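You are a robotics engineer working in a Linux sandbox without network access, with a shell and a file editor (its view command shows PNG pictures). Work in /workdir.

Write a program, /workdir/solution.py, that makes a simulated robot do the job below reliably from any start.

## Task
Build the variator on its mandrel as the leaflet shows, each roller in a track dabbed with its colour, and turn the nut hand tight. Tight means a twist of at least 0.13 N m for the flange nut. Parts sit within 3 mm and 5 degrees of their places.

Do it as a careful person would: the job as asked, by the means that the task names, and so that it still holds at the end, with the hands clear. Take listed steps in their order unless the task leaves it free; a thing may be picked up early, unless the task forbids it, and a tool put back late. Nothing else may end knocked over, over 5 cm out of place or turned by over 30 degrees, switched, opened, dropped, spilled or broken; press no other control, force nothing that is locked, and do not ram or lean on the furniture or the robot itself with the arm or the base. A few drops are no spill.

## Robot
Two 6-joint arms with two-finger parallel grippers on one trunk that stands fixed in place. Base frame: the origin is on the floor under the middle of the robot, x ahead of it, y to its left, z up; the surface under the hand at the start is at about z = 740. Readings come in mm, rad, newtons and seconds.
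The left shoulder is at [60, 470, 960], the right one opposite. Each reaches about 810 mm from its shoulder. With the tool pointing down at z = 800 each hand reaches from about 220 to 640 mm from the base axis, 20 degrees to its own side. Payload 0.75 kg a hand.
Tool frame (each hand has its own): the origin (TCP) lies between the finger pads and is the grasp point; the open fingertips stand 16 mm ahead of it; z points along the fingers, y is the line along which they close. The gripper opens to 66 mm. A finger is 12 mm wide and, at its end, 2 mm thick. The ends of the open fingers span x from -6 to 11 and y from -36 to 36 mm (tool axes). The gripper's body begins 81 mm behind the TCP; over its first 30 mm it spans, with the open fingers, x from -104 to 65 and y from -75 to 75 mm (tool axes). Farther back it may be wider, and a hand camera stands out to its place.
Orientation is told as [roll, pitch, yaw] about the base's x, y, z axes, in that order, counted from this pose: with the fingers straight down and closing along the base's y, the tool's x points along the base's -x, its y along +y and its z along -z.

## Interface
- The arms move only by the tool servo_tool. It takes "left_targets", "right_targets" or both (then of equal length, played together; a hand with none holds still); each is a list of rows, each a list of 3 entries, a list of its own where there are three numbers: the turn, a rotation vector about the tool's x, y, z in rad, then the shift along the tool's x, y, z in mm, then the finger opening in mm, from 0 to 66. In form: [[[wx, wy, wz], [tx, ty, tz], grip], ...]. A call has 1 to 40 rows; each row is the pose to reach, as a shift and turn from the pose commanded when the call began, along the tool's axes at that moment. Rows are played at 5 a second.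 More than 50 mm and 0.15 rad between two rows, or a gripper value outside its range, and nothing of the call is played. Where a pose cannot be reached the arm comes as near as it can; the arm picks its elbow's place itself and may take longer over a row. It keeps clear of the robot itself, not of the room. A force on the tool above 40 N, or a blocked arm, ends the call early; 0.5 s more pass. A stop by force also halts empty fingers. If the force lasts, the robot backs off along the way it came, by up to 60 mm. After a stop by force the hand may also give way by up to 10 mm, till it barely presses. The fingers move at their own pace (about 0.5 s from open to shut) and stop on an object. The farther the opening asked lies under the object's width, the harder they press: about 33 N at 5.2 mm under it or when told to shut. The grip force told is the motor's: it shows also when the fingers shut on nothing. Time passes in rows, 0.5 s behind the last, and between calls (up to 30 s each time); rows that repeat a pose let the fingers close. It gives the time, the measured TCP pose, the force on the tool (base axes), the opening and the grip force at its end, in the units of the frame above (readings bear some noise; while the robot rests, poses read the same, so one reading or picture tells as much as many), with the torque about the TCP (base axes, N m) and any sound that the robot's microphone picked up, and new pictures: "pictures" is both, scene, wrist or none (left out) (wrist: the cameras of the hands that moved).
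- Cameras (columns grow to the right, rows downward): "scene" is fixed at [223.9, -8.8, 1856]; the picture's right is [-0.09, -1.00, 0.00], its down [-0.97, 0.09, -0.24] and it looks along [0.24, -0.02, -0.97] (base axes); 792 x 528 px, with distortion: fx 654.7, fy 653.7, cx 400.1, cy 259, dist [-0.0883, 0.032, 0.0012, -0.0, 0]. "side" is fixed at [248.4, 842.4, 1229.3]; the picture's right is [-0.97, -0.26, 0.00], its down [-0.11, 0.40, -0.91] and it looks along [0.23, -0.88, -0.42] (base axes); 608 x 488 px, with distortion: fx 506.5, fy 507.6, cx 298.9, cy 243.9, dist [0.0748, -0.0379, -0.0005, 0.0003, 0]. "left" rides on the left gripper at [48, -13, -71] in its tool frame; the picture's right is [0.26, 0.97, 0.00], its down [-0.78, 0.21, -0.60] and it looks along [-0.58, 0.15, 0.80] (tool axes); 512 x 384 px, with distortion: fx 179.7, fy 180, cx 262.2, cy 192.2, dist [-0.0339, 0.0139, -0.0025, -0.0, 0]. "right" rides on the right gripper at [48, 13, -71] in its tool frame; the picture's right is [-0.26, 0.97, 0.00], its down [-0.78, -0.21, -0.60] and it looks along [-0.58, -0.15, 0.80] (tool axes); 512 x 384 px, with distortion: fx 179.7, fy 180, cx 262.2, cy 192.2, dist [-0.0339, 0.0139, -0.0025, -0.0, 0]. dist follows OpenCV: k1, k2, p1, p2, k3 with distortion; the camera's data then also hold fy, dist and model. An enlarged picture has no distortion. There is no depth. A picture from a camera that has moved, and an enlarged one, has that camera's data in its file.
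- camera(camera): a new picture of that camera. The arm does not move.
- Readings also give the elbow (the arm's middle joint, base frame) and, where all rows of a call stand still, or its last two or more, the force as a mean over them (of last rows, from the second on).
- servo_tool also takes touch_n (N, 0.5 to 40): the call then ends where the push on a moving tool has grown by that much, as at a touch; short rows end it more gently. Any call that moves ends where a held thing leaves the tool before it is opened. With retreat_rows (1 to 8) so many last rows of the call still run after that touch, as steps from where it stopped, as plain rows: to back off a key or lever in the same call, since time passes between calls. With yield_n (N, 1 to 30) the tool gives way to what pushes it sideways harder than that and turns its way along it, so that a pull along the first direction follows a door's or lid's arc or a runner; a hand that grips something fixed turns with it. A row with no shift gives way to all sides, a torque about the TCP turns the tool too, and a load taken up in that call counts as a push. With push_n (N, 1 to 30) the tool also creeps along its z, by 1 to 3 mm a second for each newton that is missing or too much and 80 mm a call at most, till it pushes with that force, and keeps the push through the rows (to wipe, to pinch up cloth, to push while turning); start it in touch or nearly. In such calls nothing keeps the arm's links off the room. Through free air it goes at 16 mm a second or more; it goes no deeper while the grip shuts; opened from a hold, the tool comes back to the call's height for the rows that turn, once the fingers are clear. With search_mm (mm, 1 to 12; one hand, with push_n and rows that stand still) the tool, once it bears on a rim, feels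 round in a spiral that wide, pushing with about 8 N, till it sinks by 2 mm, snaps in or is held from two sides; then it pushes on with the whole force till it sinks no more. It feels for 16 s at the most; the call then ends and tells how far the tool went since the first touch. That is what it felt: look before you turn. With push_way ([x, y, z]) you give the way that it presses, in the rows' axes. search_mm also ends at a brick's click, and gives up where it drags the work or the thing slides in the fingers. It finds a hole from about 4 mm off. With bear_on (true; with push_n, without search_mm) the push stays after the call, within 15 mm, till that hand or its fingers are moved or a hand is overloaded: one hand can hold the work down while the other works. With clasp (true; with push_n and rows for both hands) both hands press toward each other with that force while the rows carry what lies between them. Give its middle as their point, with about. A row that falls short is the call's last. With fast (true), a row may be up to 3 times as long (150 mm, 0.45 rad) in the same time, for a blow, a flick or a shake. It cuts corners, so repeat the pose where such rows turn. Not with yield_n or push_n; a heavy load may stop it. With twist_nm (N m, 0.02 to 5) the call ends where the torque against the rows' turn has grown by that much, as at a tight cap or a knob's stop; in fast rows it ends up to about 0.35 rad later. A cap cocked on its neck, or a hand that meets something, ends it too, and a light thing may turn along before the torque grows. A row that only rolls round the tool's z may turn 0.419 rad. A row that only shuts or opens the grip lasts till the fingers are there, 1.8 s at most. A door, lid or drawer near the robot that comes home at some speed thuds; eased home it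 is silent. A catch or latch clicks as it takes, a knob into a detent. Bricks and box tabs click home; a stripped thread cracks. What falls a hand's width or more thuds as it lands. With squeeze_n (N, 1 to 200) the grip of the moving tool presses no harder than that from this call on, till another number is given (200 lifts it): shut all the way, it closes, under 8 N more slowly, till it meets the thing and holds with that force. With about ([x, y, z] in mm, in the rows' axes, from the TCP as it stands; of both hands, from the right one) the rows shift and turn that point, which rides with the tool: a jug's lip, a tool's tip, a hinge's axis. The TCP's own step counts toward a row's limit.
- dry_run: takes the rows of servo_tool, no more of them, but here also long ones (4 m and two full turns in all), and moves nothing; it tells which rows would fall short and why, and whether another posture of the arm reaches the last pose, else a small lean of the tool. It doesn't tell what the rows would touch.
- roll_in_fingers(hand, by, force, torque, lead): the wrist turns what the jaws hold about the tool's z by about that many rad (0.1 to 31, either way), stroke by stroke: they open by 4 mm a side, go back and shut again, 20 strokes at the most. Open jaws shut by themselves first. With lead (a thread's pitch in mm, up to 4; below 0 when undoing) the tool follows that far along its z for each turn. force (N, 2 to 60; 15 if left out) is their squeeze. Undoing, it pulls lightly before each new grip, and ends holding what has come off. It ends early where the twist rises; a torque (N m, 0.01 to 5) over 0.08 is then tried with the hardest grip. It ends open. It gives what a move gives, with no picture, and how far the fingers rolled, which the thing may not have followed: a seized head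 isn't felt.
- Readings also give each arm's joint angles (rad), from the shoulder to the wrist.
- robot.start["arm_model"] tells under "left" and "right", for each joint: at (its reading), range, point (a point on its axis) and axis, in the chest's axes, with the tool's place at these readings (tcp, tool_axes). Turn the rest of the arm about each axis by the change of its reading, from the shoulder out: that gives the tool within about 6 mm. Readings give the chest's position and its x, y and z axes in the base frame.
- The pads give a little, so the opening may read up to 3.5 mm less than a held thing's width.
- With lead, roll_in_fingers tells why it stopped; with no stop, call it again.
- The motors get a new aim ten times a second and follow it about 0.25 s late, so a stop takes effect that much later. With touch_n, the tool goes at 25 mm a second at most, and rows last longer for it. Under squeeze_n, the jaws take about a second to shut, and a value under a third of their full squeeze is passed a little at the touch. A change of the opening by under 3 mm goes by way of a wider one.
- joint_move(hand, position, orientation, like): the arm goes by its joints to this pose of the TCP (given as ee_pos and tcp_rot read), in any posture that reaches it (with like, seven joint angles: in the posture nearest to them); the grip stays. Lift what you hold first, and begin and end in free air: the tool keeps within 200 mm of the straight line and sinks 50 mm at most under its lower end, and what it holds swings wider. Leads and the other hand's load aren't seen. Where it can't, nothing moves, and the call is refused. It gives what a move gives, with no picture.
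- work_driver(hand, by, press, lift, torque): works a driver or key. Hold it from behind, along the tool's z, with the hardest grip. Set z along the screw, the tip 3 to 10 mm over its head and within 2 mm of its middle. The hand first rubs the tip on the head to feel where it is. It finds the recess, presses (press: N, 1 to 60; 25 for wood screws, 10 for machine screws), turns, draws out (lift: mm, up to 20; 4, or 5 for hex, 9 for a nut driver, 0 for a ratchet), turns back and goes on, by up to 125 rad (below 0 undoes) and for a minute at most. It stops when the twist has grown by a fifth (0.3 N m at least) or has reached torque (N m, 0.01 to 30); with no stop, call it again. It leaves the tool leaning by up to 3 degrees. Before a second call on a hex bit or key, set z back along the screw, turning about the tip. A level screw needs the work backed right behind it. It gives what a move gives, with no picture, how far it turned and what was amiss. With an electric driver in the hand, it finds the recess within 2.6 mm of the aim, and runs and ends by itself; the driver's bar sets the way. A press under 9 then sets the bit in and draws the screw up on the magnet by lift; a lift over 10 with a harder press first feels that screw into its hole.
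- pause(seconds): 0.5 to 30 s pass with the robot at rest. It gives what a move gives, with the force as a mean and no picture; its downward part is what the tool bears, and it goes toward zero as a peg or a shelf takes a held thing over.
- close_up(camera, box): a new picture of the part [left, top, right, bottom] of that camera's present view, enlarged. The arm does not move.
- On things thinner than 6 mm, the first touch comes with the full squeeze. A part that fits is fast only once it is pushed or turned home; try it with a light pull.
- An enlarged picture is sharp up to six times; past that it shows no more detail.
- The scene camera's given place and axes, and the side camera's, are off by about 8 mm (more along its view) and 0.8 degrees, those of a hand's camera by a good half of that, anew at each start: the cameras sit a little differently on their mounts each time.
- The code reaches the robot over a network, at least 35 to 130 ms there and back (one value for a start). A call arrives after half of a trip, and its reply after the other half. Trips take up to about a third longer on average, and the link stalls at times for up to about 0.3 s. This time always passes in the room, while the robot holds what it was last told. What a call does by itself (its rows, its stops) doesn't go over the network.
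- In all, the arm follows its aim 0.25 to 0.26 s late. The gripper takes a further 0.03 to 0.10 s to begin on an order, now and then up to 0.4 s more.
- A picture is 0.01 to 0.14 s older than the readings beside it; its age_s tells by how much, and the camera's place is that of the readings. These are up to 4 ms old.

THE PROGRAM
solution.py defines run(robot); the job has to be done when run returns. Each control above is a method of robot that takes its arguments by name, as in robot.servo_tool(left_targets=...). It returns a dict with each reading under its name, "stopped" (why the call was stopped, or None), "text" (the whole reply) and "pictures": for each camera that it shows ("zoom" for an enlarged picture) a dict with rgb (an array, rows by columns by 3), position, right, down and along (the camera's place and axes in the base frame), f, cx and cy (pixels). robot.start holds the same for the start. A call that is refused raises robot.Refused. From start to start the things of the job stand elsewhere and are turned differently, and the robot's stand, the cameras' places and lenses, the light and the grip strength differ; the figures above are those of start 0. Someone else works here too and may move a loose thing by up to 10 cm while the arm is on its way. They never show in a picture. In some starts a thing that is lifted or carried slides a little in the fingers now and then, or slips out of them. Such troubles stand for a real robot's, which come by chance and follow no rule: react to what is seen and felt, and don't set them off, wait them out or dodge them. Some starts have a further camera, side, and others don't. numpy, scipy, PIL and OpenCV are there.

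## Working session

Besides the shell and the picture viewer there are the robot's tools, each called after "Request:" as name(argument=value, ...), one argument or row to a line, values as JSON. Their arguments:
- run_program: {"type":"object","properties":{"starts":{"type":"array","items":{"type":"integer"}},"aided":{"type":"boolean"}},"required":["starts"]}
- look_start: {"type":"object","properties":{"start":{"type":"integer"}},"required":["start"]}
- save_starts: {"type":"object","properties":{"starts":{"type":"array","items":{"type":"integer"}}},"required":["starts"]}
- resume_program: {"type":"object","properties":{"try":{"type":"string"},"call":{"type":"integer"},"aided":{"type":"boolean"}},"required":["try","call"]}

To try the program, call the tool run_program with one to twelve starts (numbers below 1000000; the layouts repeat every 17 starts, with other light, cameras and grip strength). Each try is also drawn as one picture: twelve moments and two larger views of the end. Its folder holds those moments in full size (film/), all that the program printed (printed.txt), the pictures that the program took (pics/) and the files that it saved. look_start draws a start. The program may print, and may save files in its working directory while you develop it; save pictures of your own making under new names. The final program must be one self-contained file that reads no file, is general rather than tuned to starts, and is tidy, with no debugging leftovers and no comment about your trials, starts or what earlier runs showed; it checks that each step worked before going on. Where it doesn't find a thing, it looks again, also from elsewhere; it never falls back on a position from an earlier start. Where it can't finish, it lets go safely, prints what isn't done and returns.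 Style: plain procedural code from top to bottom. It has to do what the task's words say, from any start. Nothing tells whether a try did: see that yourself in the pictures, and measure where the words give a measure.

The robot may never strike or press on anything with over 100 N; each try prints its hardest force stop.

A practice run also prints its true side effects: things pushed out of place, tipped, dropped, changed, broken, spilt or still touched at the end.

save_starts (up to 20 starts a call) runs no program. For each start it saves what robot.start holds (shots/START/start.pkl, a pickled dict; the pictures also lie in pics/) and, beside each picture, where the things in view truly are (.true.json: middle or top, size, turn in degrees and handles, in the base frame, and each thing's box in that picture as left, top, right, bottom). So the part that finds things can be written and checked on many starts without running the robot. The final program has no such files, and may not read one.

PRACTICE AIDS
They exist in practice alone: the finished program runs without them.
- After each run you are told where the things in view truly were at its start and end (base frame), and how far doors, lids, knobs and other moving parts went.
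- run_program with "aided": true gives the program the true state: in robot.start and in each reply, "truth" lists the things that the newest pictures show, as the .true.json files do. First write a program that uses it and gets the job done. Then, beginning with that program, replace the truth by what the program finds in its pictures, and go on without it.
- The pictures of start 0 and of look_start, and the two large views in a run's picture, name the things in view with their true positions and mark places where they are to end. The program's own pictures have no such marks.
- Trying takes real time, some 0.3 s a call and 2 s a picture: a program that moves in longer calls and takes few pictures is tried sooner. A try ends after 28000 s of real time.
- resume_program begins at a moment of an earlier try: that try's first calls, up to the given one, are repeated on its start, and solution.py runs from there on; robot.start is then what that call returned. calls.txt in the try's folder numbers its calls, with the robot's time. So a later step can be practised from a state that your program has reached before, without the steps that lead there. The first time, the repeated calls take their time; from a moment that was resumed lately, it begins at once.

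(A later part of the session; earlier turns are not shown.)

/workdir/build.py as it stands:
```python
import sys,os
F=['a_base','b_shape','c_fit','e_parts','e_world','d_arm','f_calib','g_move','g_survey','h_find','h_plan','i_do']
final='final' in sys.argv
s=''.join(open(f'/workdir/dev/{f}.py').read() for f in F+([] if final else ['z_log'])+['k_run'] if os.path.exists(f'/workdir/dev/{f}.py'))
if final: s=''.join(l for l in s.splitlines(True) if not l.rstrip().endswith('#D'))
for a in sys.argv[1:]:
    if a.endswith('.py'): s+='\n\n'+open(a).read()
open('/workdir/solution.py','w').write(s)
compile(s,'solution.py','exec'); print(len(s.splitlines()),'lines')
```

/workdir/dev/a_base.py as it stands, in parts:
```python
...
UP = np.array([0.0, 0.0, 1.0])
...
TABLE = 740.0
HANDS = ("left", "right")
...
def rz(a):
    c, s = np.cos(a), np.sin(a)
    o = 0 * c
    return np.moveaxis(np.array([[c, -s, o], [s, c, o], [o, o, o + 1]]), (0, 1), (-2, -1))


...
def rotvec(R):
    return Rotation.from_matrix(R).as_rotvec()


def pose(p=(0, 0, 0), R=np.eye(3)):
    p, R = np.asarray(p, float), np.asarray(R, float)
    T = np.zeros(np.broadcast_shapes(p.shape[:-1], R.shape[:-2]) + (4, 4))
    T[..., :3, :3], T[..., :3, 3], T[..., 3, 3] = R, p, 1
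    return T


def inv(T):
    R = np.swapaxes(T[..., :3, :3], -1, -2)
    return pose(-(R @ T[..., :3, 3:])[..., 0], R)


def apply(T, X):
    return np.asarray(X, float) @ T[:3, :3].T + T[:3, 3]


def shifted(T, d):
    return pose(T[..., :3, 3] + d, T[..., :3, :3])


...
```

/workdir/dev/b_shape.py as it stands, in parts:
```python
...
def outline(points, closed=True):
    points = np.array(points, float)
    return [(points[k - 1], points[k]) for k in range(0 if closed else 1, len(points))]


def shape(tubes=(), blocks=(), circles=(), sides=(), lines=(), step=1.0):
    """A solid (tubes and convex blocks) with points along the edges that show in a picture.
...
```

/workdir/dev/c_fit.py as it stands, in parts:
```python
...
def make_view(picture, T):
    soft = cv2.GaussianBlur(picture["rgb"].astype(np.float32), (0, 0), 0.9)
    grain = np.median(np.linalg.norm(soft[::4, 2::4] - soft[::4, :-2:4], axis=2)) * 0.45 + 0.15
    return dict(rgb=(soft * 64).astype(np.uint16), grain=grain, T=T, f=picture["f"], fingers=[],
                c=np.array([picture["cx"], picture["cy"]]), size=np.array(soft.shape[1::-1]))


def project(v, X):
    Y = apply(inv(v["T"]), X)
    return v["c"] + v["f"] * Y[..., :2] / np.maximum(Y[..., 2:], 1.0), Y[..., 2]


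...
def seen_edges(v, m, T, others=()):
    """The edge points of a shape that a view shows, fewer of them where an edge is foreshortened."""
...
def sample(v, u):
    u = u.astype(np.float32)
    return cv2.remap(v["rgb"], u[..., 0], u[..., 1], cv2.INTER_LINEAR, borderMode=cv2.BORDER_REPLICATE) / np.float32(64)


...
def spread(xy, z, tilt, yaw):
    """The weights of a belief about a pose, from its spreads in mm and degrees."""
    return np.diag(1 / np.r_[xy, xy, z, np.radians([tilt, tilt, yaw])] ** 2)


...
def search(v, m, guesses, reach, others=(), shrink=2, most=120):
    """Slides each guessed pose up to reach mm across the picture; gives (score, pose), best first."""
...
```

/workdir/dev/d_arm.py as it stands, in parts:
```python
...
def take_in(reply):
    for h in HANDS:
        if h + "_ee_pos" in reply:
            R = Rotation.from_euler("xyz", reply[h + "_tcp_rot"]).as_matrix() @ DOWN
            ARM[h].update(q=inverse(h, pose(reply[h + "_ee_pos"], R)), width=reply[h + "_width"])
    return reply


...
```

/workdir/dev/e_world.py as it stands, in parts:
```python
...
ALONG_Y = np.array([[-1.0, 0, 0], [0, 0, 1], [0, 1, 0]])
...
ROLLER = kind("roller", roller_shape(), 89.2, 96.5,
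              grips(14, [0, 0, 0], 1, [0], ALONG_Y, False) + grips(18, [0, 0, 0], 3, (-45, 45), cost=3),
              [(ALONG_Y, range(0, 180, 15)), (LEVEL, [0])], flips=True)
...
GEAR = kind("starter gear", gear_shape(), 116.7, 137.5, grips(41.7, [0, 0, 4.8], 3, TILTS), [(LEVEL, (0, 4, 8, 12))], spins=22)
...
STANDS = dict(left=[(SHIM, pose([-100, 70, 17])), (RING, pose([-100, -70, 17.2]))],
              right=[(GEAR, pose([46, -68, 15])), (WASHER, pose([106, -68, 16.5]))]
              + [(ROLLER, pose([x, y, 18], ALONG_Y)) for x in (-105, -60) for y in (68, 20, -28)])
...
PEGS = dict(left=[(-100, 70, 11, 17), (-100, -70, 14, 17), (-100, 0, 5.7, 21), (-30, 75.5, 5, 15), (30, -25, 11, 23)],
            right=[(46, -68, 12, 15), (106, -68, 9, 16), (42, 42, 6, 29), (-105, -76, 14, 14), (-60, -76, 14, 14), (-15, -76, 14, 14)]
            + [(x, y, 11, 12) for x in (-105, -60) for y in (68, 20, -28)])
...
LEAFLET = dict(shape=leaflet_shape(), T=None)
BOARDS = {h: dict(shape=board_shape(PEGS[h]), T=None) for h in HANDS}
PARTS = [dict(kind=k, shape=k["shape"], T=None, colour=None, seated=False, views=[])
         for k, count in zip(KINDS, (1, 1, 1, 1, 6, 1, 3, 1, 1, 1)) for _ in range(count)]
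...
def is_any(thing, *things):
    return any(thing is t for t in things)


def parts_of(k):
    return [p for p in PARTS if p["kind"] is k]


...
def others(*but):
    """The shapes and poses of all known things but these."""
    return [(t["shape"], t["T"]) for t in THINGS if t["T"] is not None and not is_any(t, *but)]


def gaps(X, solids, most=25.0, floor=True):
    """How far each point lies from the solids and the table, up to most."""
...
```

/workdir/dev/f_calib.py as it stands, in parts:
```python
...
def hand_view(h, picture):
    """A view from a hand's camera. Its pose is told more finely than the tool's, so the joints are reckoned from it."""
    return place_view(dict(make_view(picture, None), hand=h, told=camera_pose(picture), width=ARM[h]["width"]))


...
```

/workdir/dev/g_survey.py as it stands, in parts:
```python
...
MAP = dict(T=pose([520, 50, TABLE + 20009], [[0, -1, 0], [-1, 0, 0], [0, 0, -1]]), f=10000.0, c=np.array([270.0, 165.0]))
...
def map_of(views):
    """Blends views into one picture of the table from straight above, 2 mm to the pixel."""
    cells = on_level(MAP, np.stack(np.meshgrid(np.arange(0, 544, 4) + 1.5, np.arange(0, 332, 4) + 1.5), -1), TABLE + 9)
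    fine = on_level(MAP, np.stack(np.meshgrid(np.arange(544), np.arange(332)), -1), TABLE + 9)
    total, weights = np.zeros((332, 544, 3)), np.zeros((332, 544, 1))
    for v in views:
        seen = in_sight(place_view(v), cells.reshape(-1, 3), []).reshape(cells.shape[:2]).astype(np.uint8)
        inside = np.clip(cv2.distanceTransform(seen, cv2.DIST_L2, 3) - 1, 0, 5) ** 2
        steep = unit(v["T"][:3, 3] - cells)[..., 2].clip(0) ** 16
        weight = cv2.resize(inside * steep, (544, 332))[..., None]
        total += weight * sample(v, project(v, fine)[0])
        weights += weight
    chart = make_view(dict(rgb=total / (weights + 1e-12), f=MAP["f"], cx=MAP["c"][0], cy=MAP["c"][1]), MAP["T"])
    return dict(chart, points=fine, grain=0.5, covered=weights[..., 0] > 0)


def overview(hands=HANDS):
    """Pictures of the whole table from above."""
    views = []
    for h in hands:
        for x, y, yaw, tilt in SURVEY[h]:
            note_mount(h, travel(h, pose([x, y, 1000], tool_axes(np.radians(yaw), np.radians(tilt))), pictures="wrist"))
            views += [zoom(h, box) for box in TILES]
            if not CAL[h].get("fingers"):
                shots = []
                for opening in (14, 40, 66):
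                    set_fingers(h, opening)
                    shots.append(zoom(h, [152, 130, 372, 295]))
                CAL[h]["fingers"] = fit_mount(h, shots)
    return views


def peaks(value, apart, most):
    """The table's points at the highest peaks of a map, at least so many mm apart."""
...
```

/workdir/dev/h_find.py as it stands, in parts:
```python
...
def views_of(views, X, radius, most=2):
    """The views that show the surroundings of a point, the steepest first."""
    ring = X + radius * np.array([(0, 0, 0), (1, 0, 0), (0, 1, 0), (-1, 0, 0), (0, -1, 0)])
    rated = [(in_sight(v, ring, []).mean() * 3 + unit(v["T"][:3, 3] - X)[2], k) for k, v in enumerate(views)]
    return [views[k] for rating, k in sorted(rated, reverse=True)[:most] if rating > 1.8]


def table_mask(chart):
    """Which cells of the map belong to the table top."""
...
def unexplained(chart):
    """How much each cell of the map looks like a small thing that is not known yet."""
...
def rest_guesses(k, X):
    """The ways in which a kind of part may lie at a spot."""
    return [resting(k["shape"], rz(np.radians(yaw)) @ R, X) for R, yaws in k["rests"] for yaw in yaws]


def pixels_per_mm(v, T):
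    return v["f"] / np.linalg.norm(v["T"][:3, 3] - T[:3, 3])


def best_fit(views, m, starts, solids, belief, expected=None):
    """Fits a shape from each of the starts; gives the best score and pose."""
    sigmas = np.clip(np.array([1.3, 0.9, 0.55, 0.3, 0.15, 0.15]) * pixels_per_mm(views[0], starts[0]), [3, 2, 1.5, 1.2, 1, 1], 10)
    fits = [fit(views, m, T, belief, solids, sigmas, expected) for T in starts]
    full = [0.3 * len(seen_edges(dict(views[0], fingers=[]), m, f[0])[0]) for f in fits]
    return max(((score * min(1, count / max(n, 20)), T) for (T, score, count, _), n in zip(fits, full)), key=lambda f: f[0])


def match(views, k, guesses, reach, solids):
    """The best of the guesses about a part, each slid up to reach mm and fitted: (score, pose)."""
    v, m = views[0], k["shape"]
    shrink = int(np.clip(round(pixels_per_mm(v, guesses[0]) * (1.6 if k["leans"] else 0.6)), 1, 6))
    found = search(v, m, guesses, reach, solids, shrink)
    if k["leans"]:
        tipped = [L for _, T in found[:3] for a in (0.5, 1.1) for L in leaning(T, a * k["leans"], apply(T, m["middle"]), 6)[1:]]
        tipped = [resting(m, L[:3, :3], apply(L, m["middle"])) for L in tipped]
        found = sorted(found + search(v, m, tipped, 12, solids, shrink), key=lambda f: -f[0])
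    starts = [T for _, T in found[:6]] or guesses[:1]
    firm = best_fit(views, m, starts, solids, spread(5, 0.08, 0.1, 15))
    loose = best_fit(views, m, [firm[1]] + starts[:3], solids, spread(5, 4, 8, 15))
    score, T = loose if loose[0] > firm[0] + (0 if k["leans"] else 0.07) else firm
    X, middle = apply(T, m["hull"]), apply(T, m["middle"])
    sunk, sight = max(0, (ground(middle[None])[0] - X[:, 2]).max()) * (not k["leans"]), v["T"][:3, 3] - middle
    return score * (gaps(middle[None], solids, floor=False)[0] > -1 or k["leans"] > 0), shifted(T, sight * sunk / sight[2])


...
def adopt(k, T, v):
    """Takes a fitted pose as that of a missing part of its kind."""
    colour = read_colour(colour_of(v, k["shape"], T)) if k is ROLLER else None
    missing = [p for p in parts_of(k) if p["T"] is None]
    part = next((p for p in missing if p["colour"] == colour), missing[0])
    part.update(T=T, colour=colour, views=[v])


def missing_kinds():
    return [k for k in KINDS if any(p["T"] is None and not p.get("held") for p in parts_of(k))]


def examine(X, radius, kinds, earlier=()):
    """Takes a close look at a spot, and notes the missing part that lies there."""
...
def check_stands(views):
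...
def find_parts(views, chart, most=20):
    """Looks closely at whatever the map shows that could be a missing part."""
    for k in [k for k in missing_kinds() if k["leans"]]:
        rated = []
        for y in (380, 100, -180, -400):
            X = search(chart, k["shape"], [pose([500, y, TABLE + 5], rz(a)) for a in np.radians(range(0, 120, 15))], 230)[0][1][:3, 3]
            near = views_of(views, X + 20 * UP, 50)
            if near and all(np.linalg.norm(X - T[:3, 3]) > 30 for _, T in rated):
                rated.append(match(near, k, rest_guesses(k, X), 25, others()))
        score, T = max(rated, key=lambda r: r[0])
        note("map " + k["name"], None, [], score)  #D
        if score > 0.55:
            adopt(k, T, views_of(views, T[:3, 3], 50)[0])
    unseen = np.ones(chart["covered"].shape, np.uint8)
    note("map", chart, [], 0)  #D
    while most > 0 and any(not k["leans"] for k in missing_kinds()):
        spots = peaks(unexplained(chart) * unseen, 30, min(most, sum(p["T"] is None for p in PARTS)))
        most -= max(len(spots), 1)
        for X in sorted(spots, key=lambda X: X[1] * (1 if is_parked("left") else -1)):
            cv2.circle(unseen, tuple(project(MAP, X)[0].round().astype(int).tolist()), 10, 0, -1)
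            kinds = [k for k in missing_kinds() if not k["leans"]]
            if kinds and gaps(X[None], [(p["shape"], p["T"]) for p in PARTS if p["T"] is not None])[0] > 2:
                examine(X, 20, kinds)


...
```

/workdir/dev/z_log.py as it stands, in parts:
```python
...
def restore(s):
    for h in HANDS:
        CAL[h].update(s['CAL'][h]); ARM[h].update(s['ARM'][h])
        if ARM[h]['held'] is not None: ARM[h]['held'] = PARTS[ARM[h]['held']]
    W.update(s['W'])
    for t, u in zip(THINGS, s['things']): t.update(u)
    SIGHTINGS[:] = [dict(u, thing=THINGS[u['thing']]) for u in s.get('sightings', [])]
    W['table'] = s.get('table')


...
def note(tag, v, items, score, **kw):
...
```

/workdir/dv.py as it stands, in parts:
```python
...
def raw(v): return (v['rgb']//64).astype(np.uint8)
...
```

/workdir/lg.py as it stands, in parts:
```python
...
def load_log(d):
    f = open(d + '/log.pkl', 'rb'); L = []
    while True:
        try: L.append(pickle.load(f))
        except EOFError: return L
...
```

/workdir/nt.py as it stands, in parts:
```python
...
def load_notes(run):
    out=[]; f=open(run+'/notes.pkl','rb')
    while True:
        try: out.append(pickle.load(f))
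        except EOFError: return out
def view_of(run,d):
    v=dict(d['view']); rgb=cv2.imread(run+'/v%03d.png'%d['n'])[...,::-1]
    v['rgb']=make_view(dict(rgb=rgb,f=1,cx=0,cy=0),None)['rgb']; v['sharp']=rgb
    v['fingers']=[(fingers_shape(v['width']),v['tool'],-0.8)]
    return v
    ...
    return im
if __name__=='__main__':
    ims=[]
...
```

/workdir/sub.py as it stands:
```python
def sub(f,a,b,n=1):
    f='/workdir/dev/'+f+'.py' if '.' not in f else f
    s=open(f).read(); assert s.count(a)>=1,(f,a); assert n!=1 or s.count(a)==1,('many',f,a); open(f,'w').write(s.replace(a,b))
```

View /workdir/pics/m1.png

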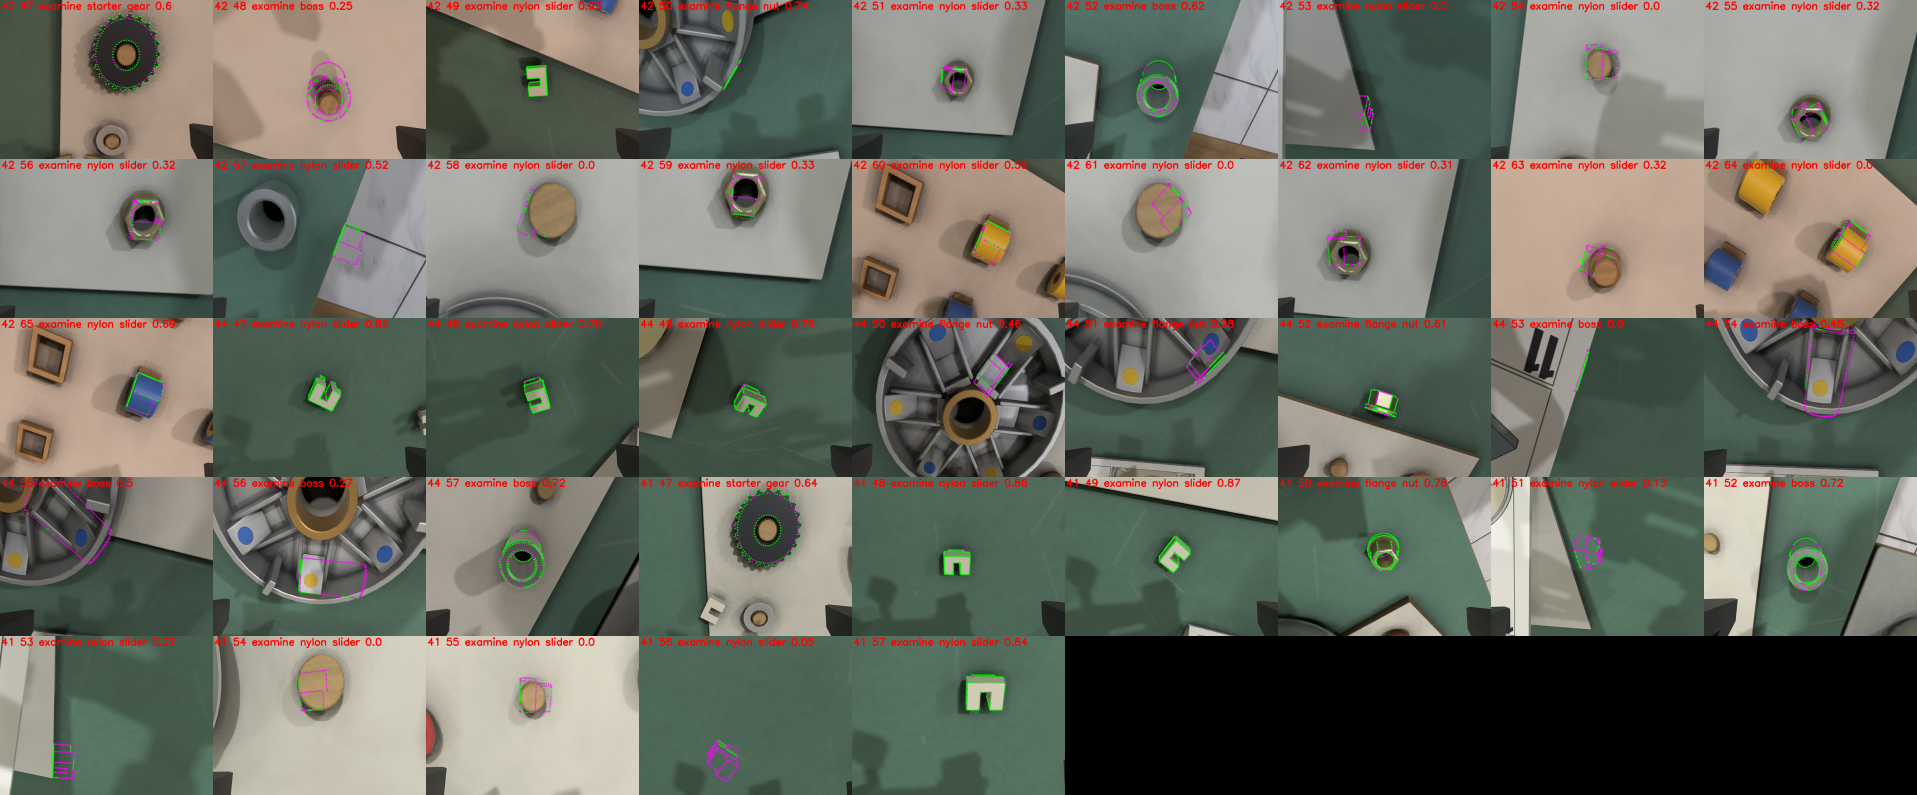

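View /workdir/pics/m.png

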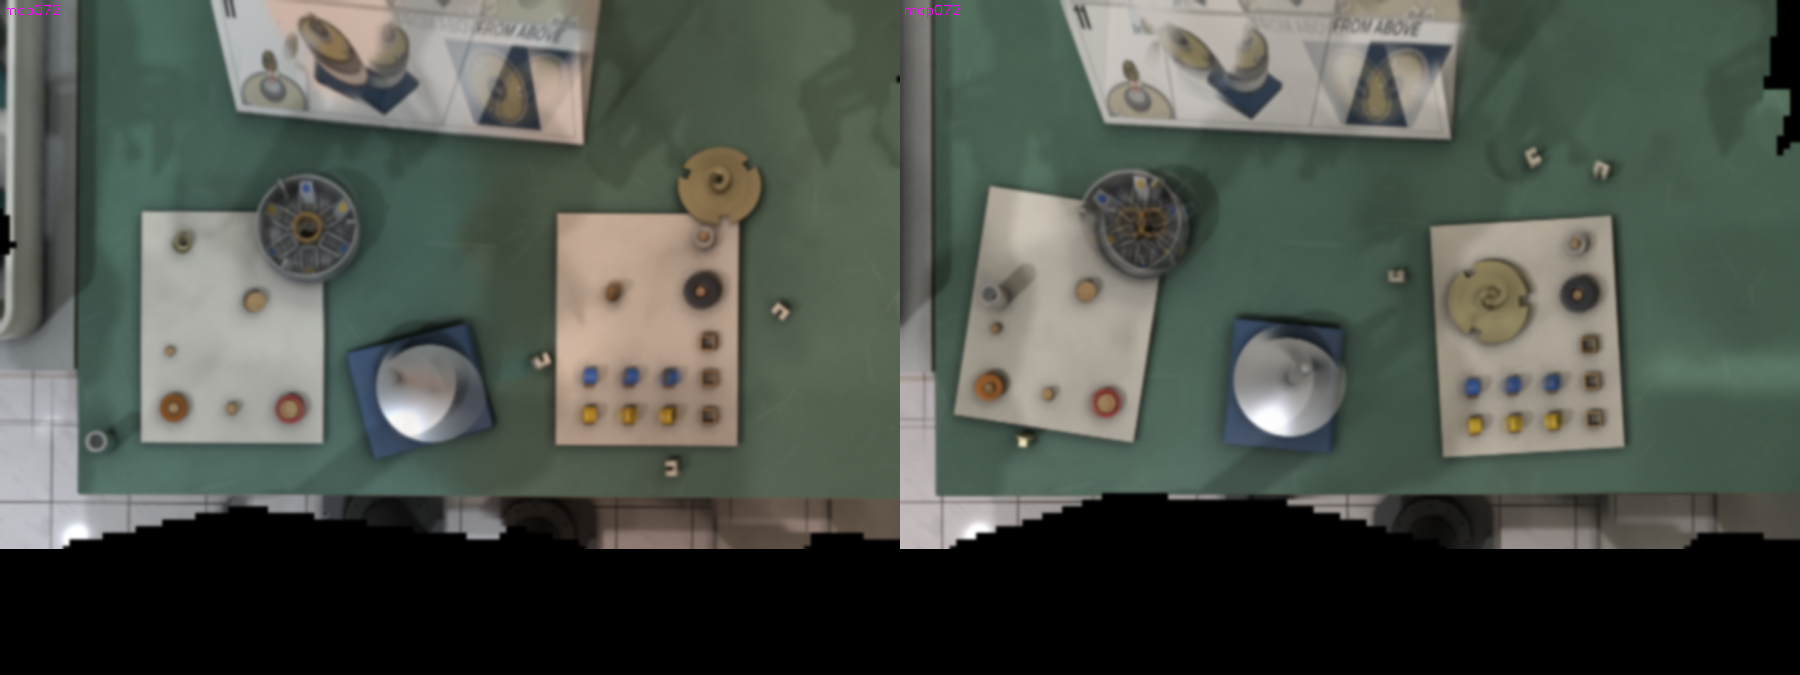

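```bash
cd /workdir; python3 - <<'EOF'
from sub import sub
sub('g_survey','''    total, weights = np.zeros((332, 544, 3)), np.zeros((332, 544, 1))
''','''    total, weights = np.zeros((2, 332, 544, 3)), np.zeros((2, 332, 544, 1))
''')
sub('g_survey','''        total += weight * sample(v, project(v, fine)[0])
        weights += weight
    chart = make_view(dict(rgb=total / (weights + 1e-12), f=MAP["f"], cx=MAP["c"][0], cy=MAP["c"][1]), MAP["T"])
    return dict(chart, points=fine, grain=0.5, covered=weights[..., 0] > 0)
''','''        total[HANDS.index(v["hand"])] += weight * sample(v, project(v, fine)[0])
        weights[HANDS.index(v["hand"])] += weight
    both = (weights[..., 0] > 0.3).all(0)
    left, right = total[:, both] / weights[:, both] + 1
    cast = np.sqrt(np.median(left / right, 0))
    rgb = np.minimum((total[0] / cast + total[1] * cast) / (weights.sum(0) + 1e-12), 255)
    chart = make_view(dict(rgb=rgb, f=MAP["f"], cx=MAP["c"][0], cy=MAP["c"][1]), MAP["T"])
    return dict(chart, points=fine, grain=0.5, covered=weights.sum(0)[..., 0] > 0)
''')
sub('g_survey','def overview(hands=HANDS):','def overview():')
sub('g_survey','    for h in hands:\n        for x, y, yaw','    for h in HANDS:\n        for x, y, yaw')
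sub('h_find','''def best_fit(views, m, starts, solids, belief, expected=None):
    """Fits a shape from each of the starts; gives the best score and pose."""''','''def best_fit(views, m, starts, solids, belief, expected=None, share=0.65):
    """Fits a shape from each of the starts; gives the best score and pose. It scores less if not that share of it is in sight."""''')
sub('h_find','''[0.3 * len(seen_edges(dict(views[0], fingers=[]), m, f[0])[0]) for f in fits]''','''[share * len(seen_edges(dict(views[0], fingers=[], c=views[0]["c"] + 2000, size=9000), m, f[0])[0]) for f in fits]''')
sub('h_find','''    return score * (gaps(middle[None], solids, floor=False)[0] > -1 or k["leans"] > 0), shifted(T, sight * sunk / sight[2])
''','''    T = shifted(T, sight * sunk / sight[2])
    return score * (1 - np.mean(gaps(apply(T, m["X"]), solids, floor=False) < -1.5)) ** 2, T
''')
sub('h_find','''        rated = []
        for y in (380, 100, -180, -400):
            X = search(chart, k["shape"], [pose([500, y, TABLE + 5], rz(a)) for a in np.radians(range(0, 120, 15))], 230)[0][1][:3, 3]
            near = views_of(views, X + 20 * UP, 50)
            if near and all(np.linalg.norm(X - T[:3, 3]) > 30 for _, T in rated):
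                rated.append(match(near, k, rest_guesses(k, X), 25, others()))
        score, T = max(rated, key=lambda r: r[0])
        note("map " + k["name"], None, [], score)  #D
        if score > 0.55:
            adopt(k, T, views_of(views, T[:3, 3], 50)[0])
''','''        spots, rated = peaks(cv2.GaussianBlur(unexplained(chart), (0, 0), 13), 100, 2), []
        spots += [search(chart, k["shape"], [pose([500, y, TABLE + 5], rz(a)) for a in np.radians(range(0, 120, 15))], 230)[0][1][:3, 3]
                  for y in (380, 100, -180, -400)]
        for X in spots:
            near = views_of(views, X + 20 * UP, 50)
            if near and all(np.linalg.norm(X - T[:3, 3]) > 8 for _, T in rated):
                rated.append(match(near, k, rest_guesses(k, X), 30, others()))
        rated.sort(key=lambda r: -r[0])
        note("map " + k["name"], None, [], rated[0][0])  #D
        if rated[0][0] > 0.56:
            adopt(k, rated[0][1], views_of(views, rated[0][1][:3, 3], 50)[0])
        for X in [rated[0][1][:3, 3]] + spots:
            if is_any(k, *missing_kinds()):
                examine(X, 30, [k])
''')
s=open('nt.py').read()
s=s.replace("if __name__","""exec(open('/workdir/dev/z_log.py').read().split('def say')[0])
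def rd(run): return sorted(glob.glob('/workdir/runs/*'+run))[-1]
def load_ck(run,k=-1):
    restore(pickle.load(open(sorted(glob.glob(run+'/ck*.pkl'))[k],'rb')))
def log_views(run,ns=None):
    V={}
    for d in load_log(run):
        if d['tag']!='close_up': take_in(d); continue
        n=int(d['files']['zoom'][1:4])
        if ns is None or n in ns:
            p=dict(d['pictures']['zoom'],rgb=cv2.imread(run+'/'+d['files']['zoom'])[...,::-1]); V[n]=dict(hand_view(d['args']['camera'],p),n=n,sharp=p['rgb'],name=str(n))
    return V
SV=[1,2,3,4,*range(8,24),*range(27,39)]
if __name__""")
open('nt.py','w').write(s)
EOF
cat > t5.py <<'EOF'
from nt import *
import nt,dv
def variant(zs,circ,step=1.5):
    tooth = np.array([(19.05, -1.9), (21, -0.9), (21, 0.9), (19.05, 1.9)])
    lines = [e for k in range(22) for z in zs for e in outline(np.insert(tooth, 2, z, 1) @ rz(k * np.pi / 11).T, False)]
    return shape(tubes=[(7.4, 20, 0.5, 6.4), (8.2, 18.6, 0, 7)], lines=lines, circles=circ, step=step)
tips=[e for k in range(22) for e in outline(np.insert(np.array([(21,-0.9),(21,0.9)]),2,6.45,1)@rz(k*np.pi/11).T,False)]
M=[GEAR['shape'],variant([6.45],[(8.2,7),(18.6,7)]),variant([6.45],[(7.4,6.2)]),variant([6.45],[(7.4,6.2),(8.2,7),(7.4,0.8)]),variant([6.45,0.5],[(7.4,6.2),(7.4,0.8)])]
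for s in (38,39,40,42,43):
    run=rd('017_start%d'%s); load_ck(run); g=parts_of(GEAR)[0]; g['T']=None
    V=log_views(run,SV); T=BOARDS['right']['T']@STANDS['right'][0][1]
    near=views_of(list(V.values()),T[:3,3],20)
    close=[view_of(run,d) for d in load_notes(run) if d['tag']=='examine starter gear' and max(d['score'])>0.45]
    for vs in [near]+[[c] for c in close[:2]]:
        R=[best_fit(vs,m,[T@pose(R=rz(np.radians(a))) for a in (0,4,8,12)],others(),spread(1.5,0.08,0.1,4)) for m in M]
        print(s,round(pixels_per_mm(vs[0],T),1),np.array([r[0] for r in R]),[(inv(T)@r[1])[:2,3] for r in R[:3]],np.degrees(rotvec((inv(T)@R[2][1])[:3,:3])[2]).round())
EOF
python3 t5.py
```

```text
38 1.3 [0.36 0.36 0.4  0.48 0.4 ] [array([-0.7 ,  0.02]), array([-0.78,  0.02]), array([-1.01, -0.73])] 4.0
38 3.5 [0.53 0.57 0.69 0.72 0.63] [array([-1.09, -0.08]), array([-1.07, -0.07]), array([-1.06, -0.06])] 4.0
38 3.6 [0.55 0.56 0.74 0.72 0.65] [array([-0.76, -0.03]), array([-0.75, -0.01]), array([-0.85, -0.03])] 4.0
39 1.4 [0.41 0.42 0.5  0.57 0.49] [array([-0.92, -0.1 ]), array([-1.05, -0.07]), array([-1.06, -0.32])] 4.0
39 3.2 [0.57 0.6  0.75 0.75 0.66] [array([-0.71, -0.15]), array([-0.69, -0.14]), array([-0.72, -0.08])] 4.0
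39 3.4 [0.56 0.59 0.8  0.76 0.67] [array([-0.83,  0.11]), array([-0.84,  0.11]), array([-0.9 ,  0.12])] 4.0
40 1.3 [0.39 0.4  0.48 0.51 0.45] [array([-0.82,  0.07]), array([-0.87,  0.08]), array([-1.13, -0.44])] 5.0
40 3.5 [0.56 0.6  0.72 0.74 0.63] [array([-0.81, -0.12]), array([-0.78, -0.1 ]), array([-0.78, -0.03])] 4.0
42 1.3 [0.41 0.43 0.52 0.56 0.5 ] [array([-0.52,  0.27]), array([-0.58,  0.26]), array([-0.69,  0.17])] 4.0
42 3.3 [0.57 0.6  0.77 0.76 0.67] [array([-1.03, -0.49]), array([-1.03, -0.5 ]), array([-1.05, -0.46])] 4.0
43 1.3 [0.38 0.37 0.44 0.43 0.42] [array([-0.47, -0.33]), array([-0.43, -0.26]), array([-0.5 , -0.28])] 20.0
43 3.3 [0.58 0.6  0.76 0.73 0.69] [array([-0.71, -0.1 ]), array([-0.68, -0.07]), array([-0.75, -0.05])] 4.0
```

```bash
cd /workdir; python3 - <<'EOF'
from sub import sub
sub('e_parts','''    lines = [e for k in range(22) for z in (0.5, 6.45) for e in outline(np.insert(tooth, 2, z, 1) @ rz(k * np.pi / 11).T, False)]
    return shape(tubes=[(7.4, 20, 0.5, 6.4), (8.2, 18.6, 0, 7)], lines=lines,
                 circles=[(r, z) for r in (8.2, 18.6) for z in (0, 7)], step=1.5)
''','''    lines = [e for k in range(22) for e in outline(np.insert(tooth, 2, 6.45, 1) @ rz(k * np.pi / 11).T, False)]
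    return shape(tubes=[(7.4, 20, 0.5, 6.4), (8.2, 18.6, 0, 7)], lines=lines, circles=[(7.4, 6.2), (8.2, 7), (7.4, 0.8)], step=1.5)
''')
sub('e_world','(GEAR, pose([46, -68, 15]))','(GEAR, pose([45.2, -68, 15]))')
sub('e_world','(46, -68, 12, 15)','(45.2, -68, 12, 15)')
EOF
cat > t6.py <<'EOF'
from nt import *
ims=[]
offs=[]
for s in range(37,45):
    run=rd('017_start%d'%s); load_ck(run)
    offs.append([ (inv(BOARDS[h]['T'])@min((p['T'] for p in parts_of(k) if p['T'] is not None),key=lambda T:np.linalg.norm(T[:3,3]-(BOARDS[h]['T']@home)[:3,3]),default=BOARDS[h]['T']@home))[:3,3]-home[:3,3] for h in HANDS for k,home in STANDS[h]])
    if s not in (41,42,44): continue
    for p in PARTS: p['T']=None
    V=list(log_views(run,SV).values()); chart=map_of(V)
    check_stands(V)
    def examine(X,r,k): print('examine',X,k[0]['name'])
    import dv; dv.examine=examine; dv.note=lambda tag,v,i,sc,**k: print(tag,np.round(sc,2))
    t0=time.process_time(); find_parts(V,chart,0); print(time.process_time()-t0)
    u=unexplained(chart); im=raw(chart)[...,::-1].copy(); im[table_mask(chart)==0]//=2
    for n,X in enumerate(peaks(u,30,9)): 
        p=tuple(project(MAP,X)[0].round().astype(int).tolist()); cv2.circle(im,p,9,(0,0,255),1); cv2.putText(im,'%d:%.2f'%(n,u[p[1],p[0]]),(p[0]+8,p[1]),0,0.35,(0,255,255),1)
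    ims.append(im)
print(np.median(offs,0)); print(np.std(offs,0))
cv2.imwrite('pics/m.png',cv2.resize(np.hstack(ims),None,fx=1.2,fy=1.2))
EOF
python3 t6.py
```

```text
map sliding pulley face 0.81
map ramp plate 0.76
map 0
9.78536788
stand copper shim 0.87
stand red ring 0.82
stand starter gear 0.56
stand washer 0.71
stand roller 0.73
stand roller 0.68
stand roller 0.6
stand roller 0.66
stand roller 0.65
stand roller 0.59
map sliding pulley face 0.72
map ramp plate 0.79
map 0
11.330932156000001
stand copper shim 0.82
stand red ring 0.75
stand starter gear 0.6
stand washer 0.69
stand roller 0.78
stand roller 0.7
stand roller 0.61
stand roller 0.72
stand roller 0.69
stand roller 0.57
map sliding pulley face 0.76
map ramp plate 0.75
map 0
11.722571961000003
[[-0.08  0.16  0.04]
 [ 0.03  0.01  0.05]
 [-0.16 -0.13  0.11]
 [-0.22  0.07  0.09]
 [ 0.37  2.01 -0.01]
 [ 0.36  2.15 -0.01]
 [ 0.35  2.19 -0.02]
 [ 0.5   2.13  0.01]
 [ 0.45  2.16  0.03]
 [ 0.43  2.2   0.  ]]
[[0.15 0.17 0.03]
 [0.11 0.15 0.07]
 [0.27 0.13 0.41]
 [0.14 0.38 0.08]
 [0.3  0.25 0.01]
 [0.33 0.29 0.02]
 [0.29 0.1  0.03]
 [0.26 0.21 0.03]
 [0.28 0.19 0.05]
 [0.54 0.09 0.05]]
```

View /workdir/pics/m.png

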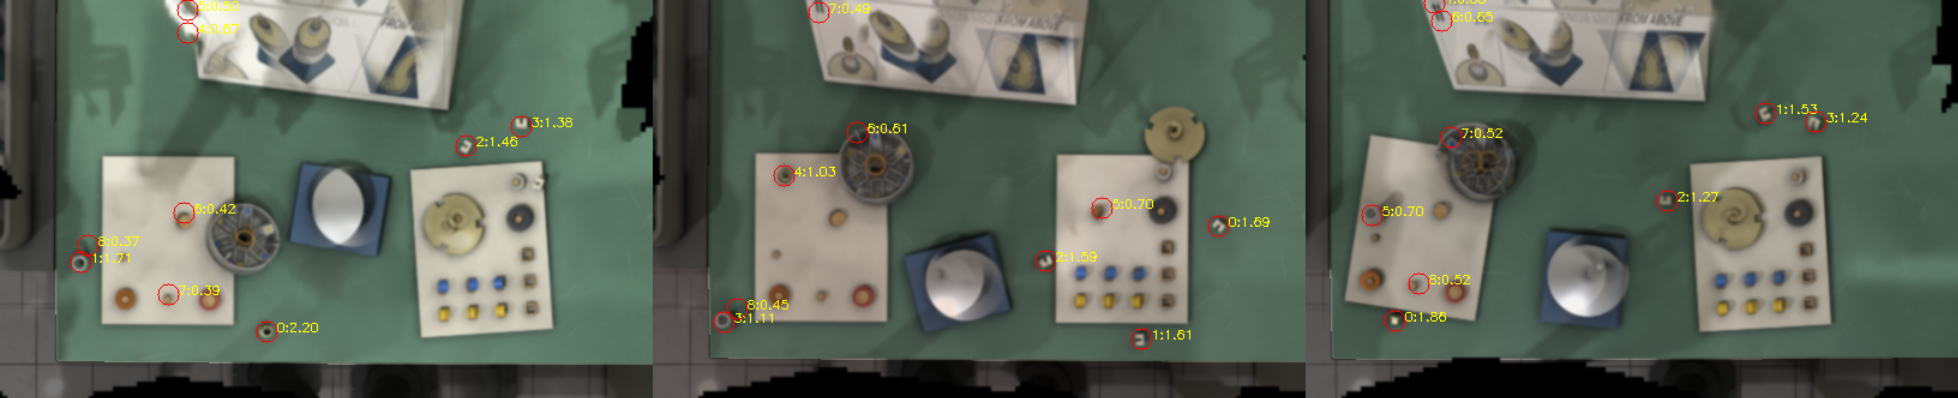

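```bash
cd /workdir; python3 - <<'EOF'
from sub import sub
sub('e_world','''[(ROLLER, pose([x, y, 18], ALONG_Y)) for x in (-105, -60) for y in (68, 20, -28)])''','''[(ROLLER, pose([x, y, 18], ALONG_Y)) for x in (-104.6, -59.6) for y in (70.1, 22.1, -25.9)])''')
sub('e_world','''[(x, y, 11, 12) for x in (-105, -60) for y in (68, 20, -28)])''','''[(x, y, 11, 12) for x in (-104.6, -59.6) for y in (70.1, 22.1, -25.9)])''')
sub('h_find','''    return score * (1 - np.mean(gaps(apply(T, m["X"]), solids, floor=False) < -1.5)) ** 2, T
''','''    taken = any(np.linalg.norm(apply(U, n["middle"]) - middle) < 10 for n, U in solids)
    return score * (not taken) * (1 - np.mean(gaps(apply(T, m["X"]), solids, floor=False) < -1.5)) ** 2, T
''')
sub('h_find','''        cv2.polylines(free, [project(MAP, apply(board["T"], board["shape"]["hull"][4:8]))[0].round().astype(np.int32)], True, 0, 5)
        for x, y, r, z in PEGS[h]:
''','''        for x, y, r, z in PEGS[h] + [(x, y, 6, 9) for x, y, _ in board["shape"]["hull"][:4]]:
''')
sub('h_find','''    for m, T in others(*BOARDS.values()):
        X = apply(T, m["hull"])
''','''    behind = apply(inv(LEAFLET["T"]), chart["points"])
    free[(behind[..., 0] > 20) & (np.abs(behind[..., 1]) < 209 + 0.7 * behind[..., 0])] = 0
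    for m, T in others(*BOARDS.values()):
        X = apply(T, m["hull"])
''')
EOF
sed -i 's/if s not in (41,42,44): continue/pass/; s/^print(np.median.*//; s/dv.note=lambda tag,v,i,sc,\*\*k: print(tag,np.round(sc,2))/dv.note=lambda tag,v,i,sc,**k: print(np.round(sc,2),end=" ")/; s/cv2.resize(np.hstack(ims),None,fx=1.2,fy=1.2)/np.vstack([np.hstack(ims[:4]),np.hstack(ims[4:])])/' t6.py; python3 t6.py; python3 build.py
```

```text
0.74 0.77 0 10.435257165
0.91 0.83 0.48 0.73 0.72 0.62 0.58 0.73 0.69 0.63 0.79 0.77 0 9.238775604999999
0.89 0.89 0.56 0.7 0.7 0.63 0.61 0.67 0.65 0.61 0.77 0.84 0 9.808584194000002
0.87 0.85 0.52 0.71 0.77 0.65 0.59 0.7 0.73 0.67 0.74 0.79 0 8.198764535999999
0.89 0.84 0.58 0.74 0.71 0.62 0.63 0.61 0.6 0.67 0.81 0.76 0 8.386916921999997
0.87 0.82 0.56 0.71 0.73 0.67 0.59 0.66 0.65 0.59 0.72 0.76 0 9.247315402999995
0.9 0.79 0.44 0.68 0.66 0.65 0.64 0.74 0.68 0.7 0.85 0.75 0 6.866580212000002
0.82 0.75 0.6 0.69 0.78 0.7 0.61 0.72 0.7 0.56 0.76 0.75 0 10.852015318
1568 lines
```

View /workdir/pics/m.png

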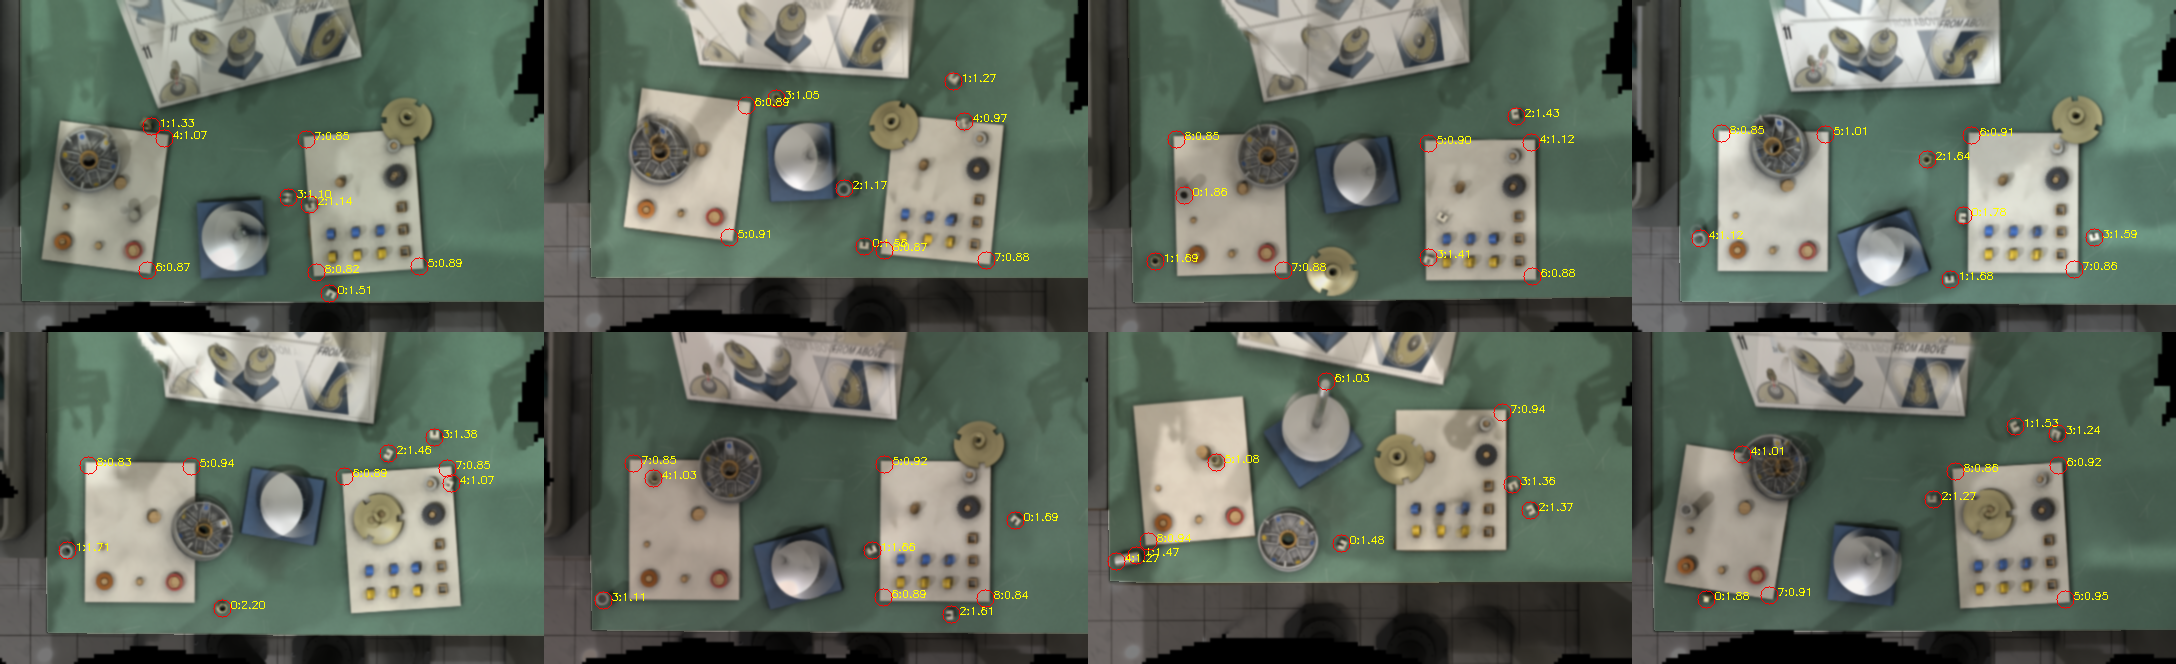

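```bash
cd /workdir; python3 - <<'EOF'
from sub import sub
sub('h_find','''PEGS[h] + [(x, y, 6, 9) for x, y, _ in board["shape"]["hull"][:4]]:''','''PEGS[h] + [(x * side, y, 4, 9) for x in range(116, 141, 6) for side in (-1, 1) for y in (-110, 110)]:''')
EOF
sed -i 's/t0=time.process_time(); find_parts(V,chart,0); print(time.process_time()-t0)/[p.update(T=T) for p,T in keep]/; s/    for p in PARTS: p\[.T.\]=None/    keep=[(p,p["T"]) for p in PARTS if p["kind"]["leans"]]\n&/' t6.py; python3 t6.py >/dev/null; python3 build.py
```

```text
1568 lines
```

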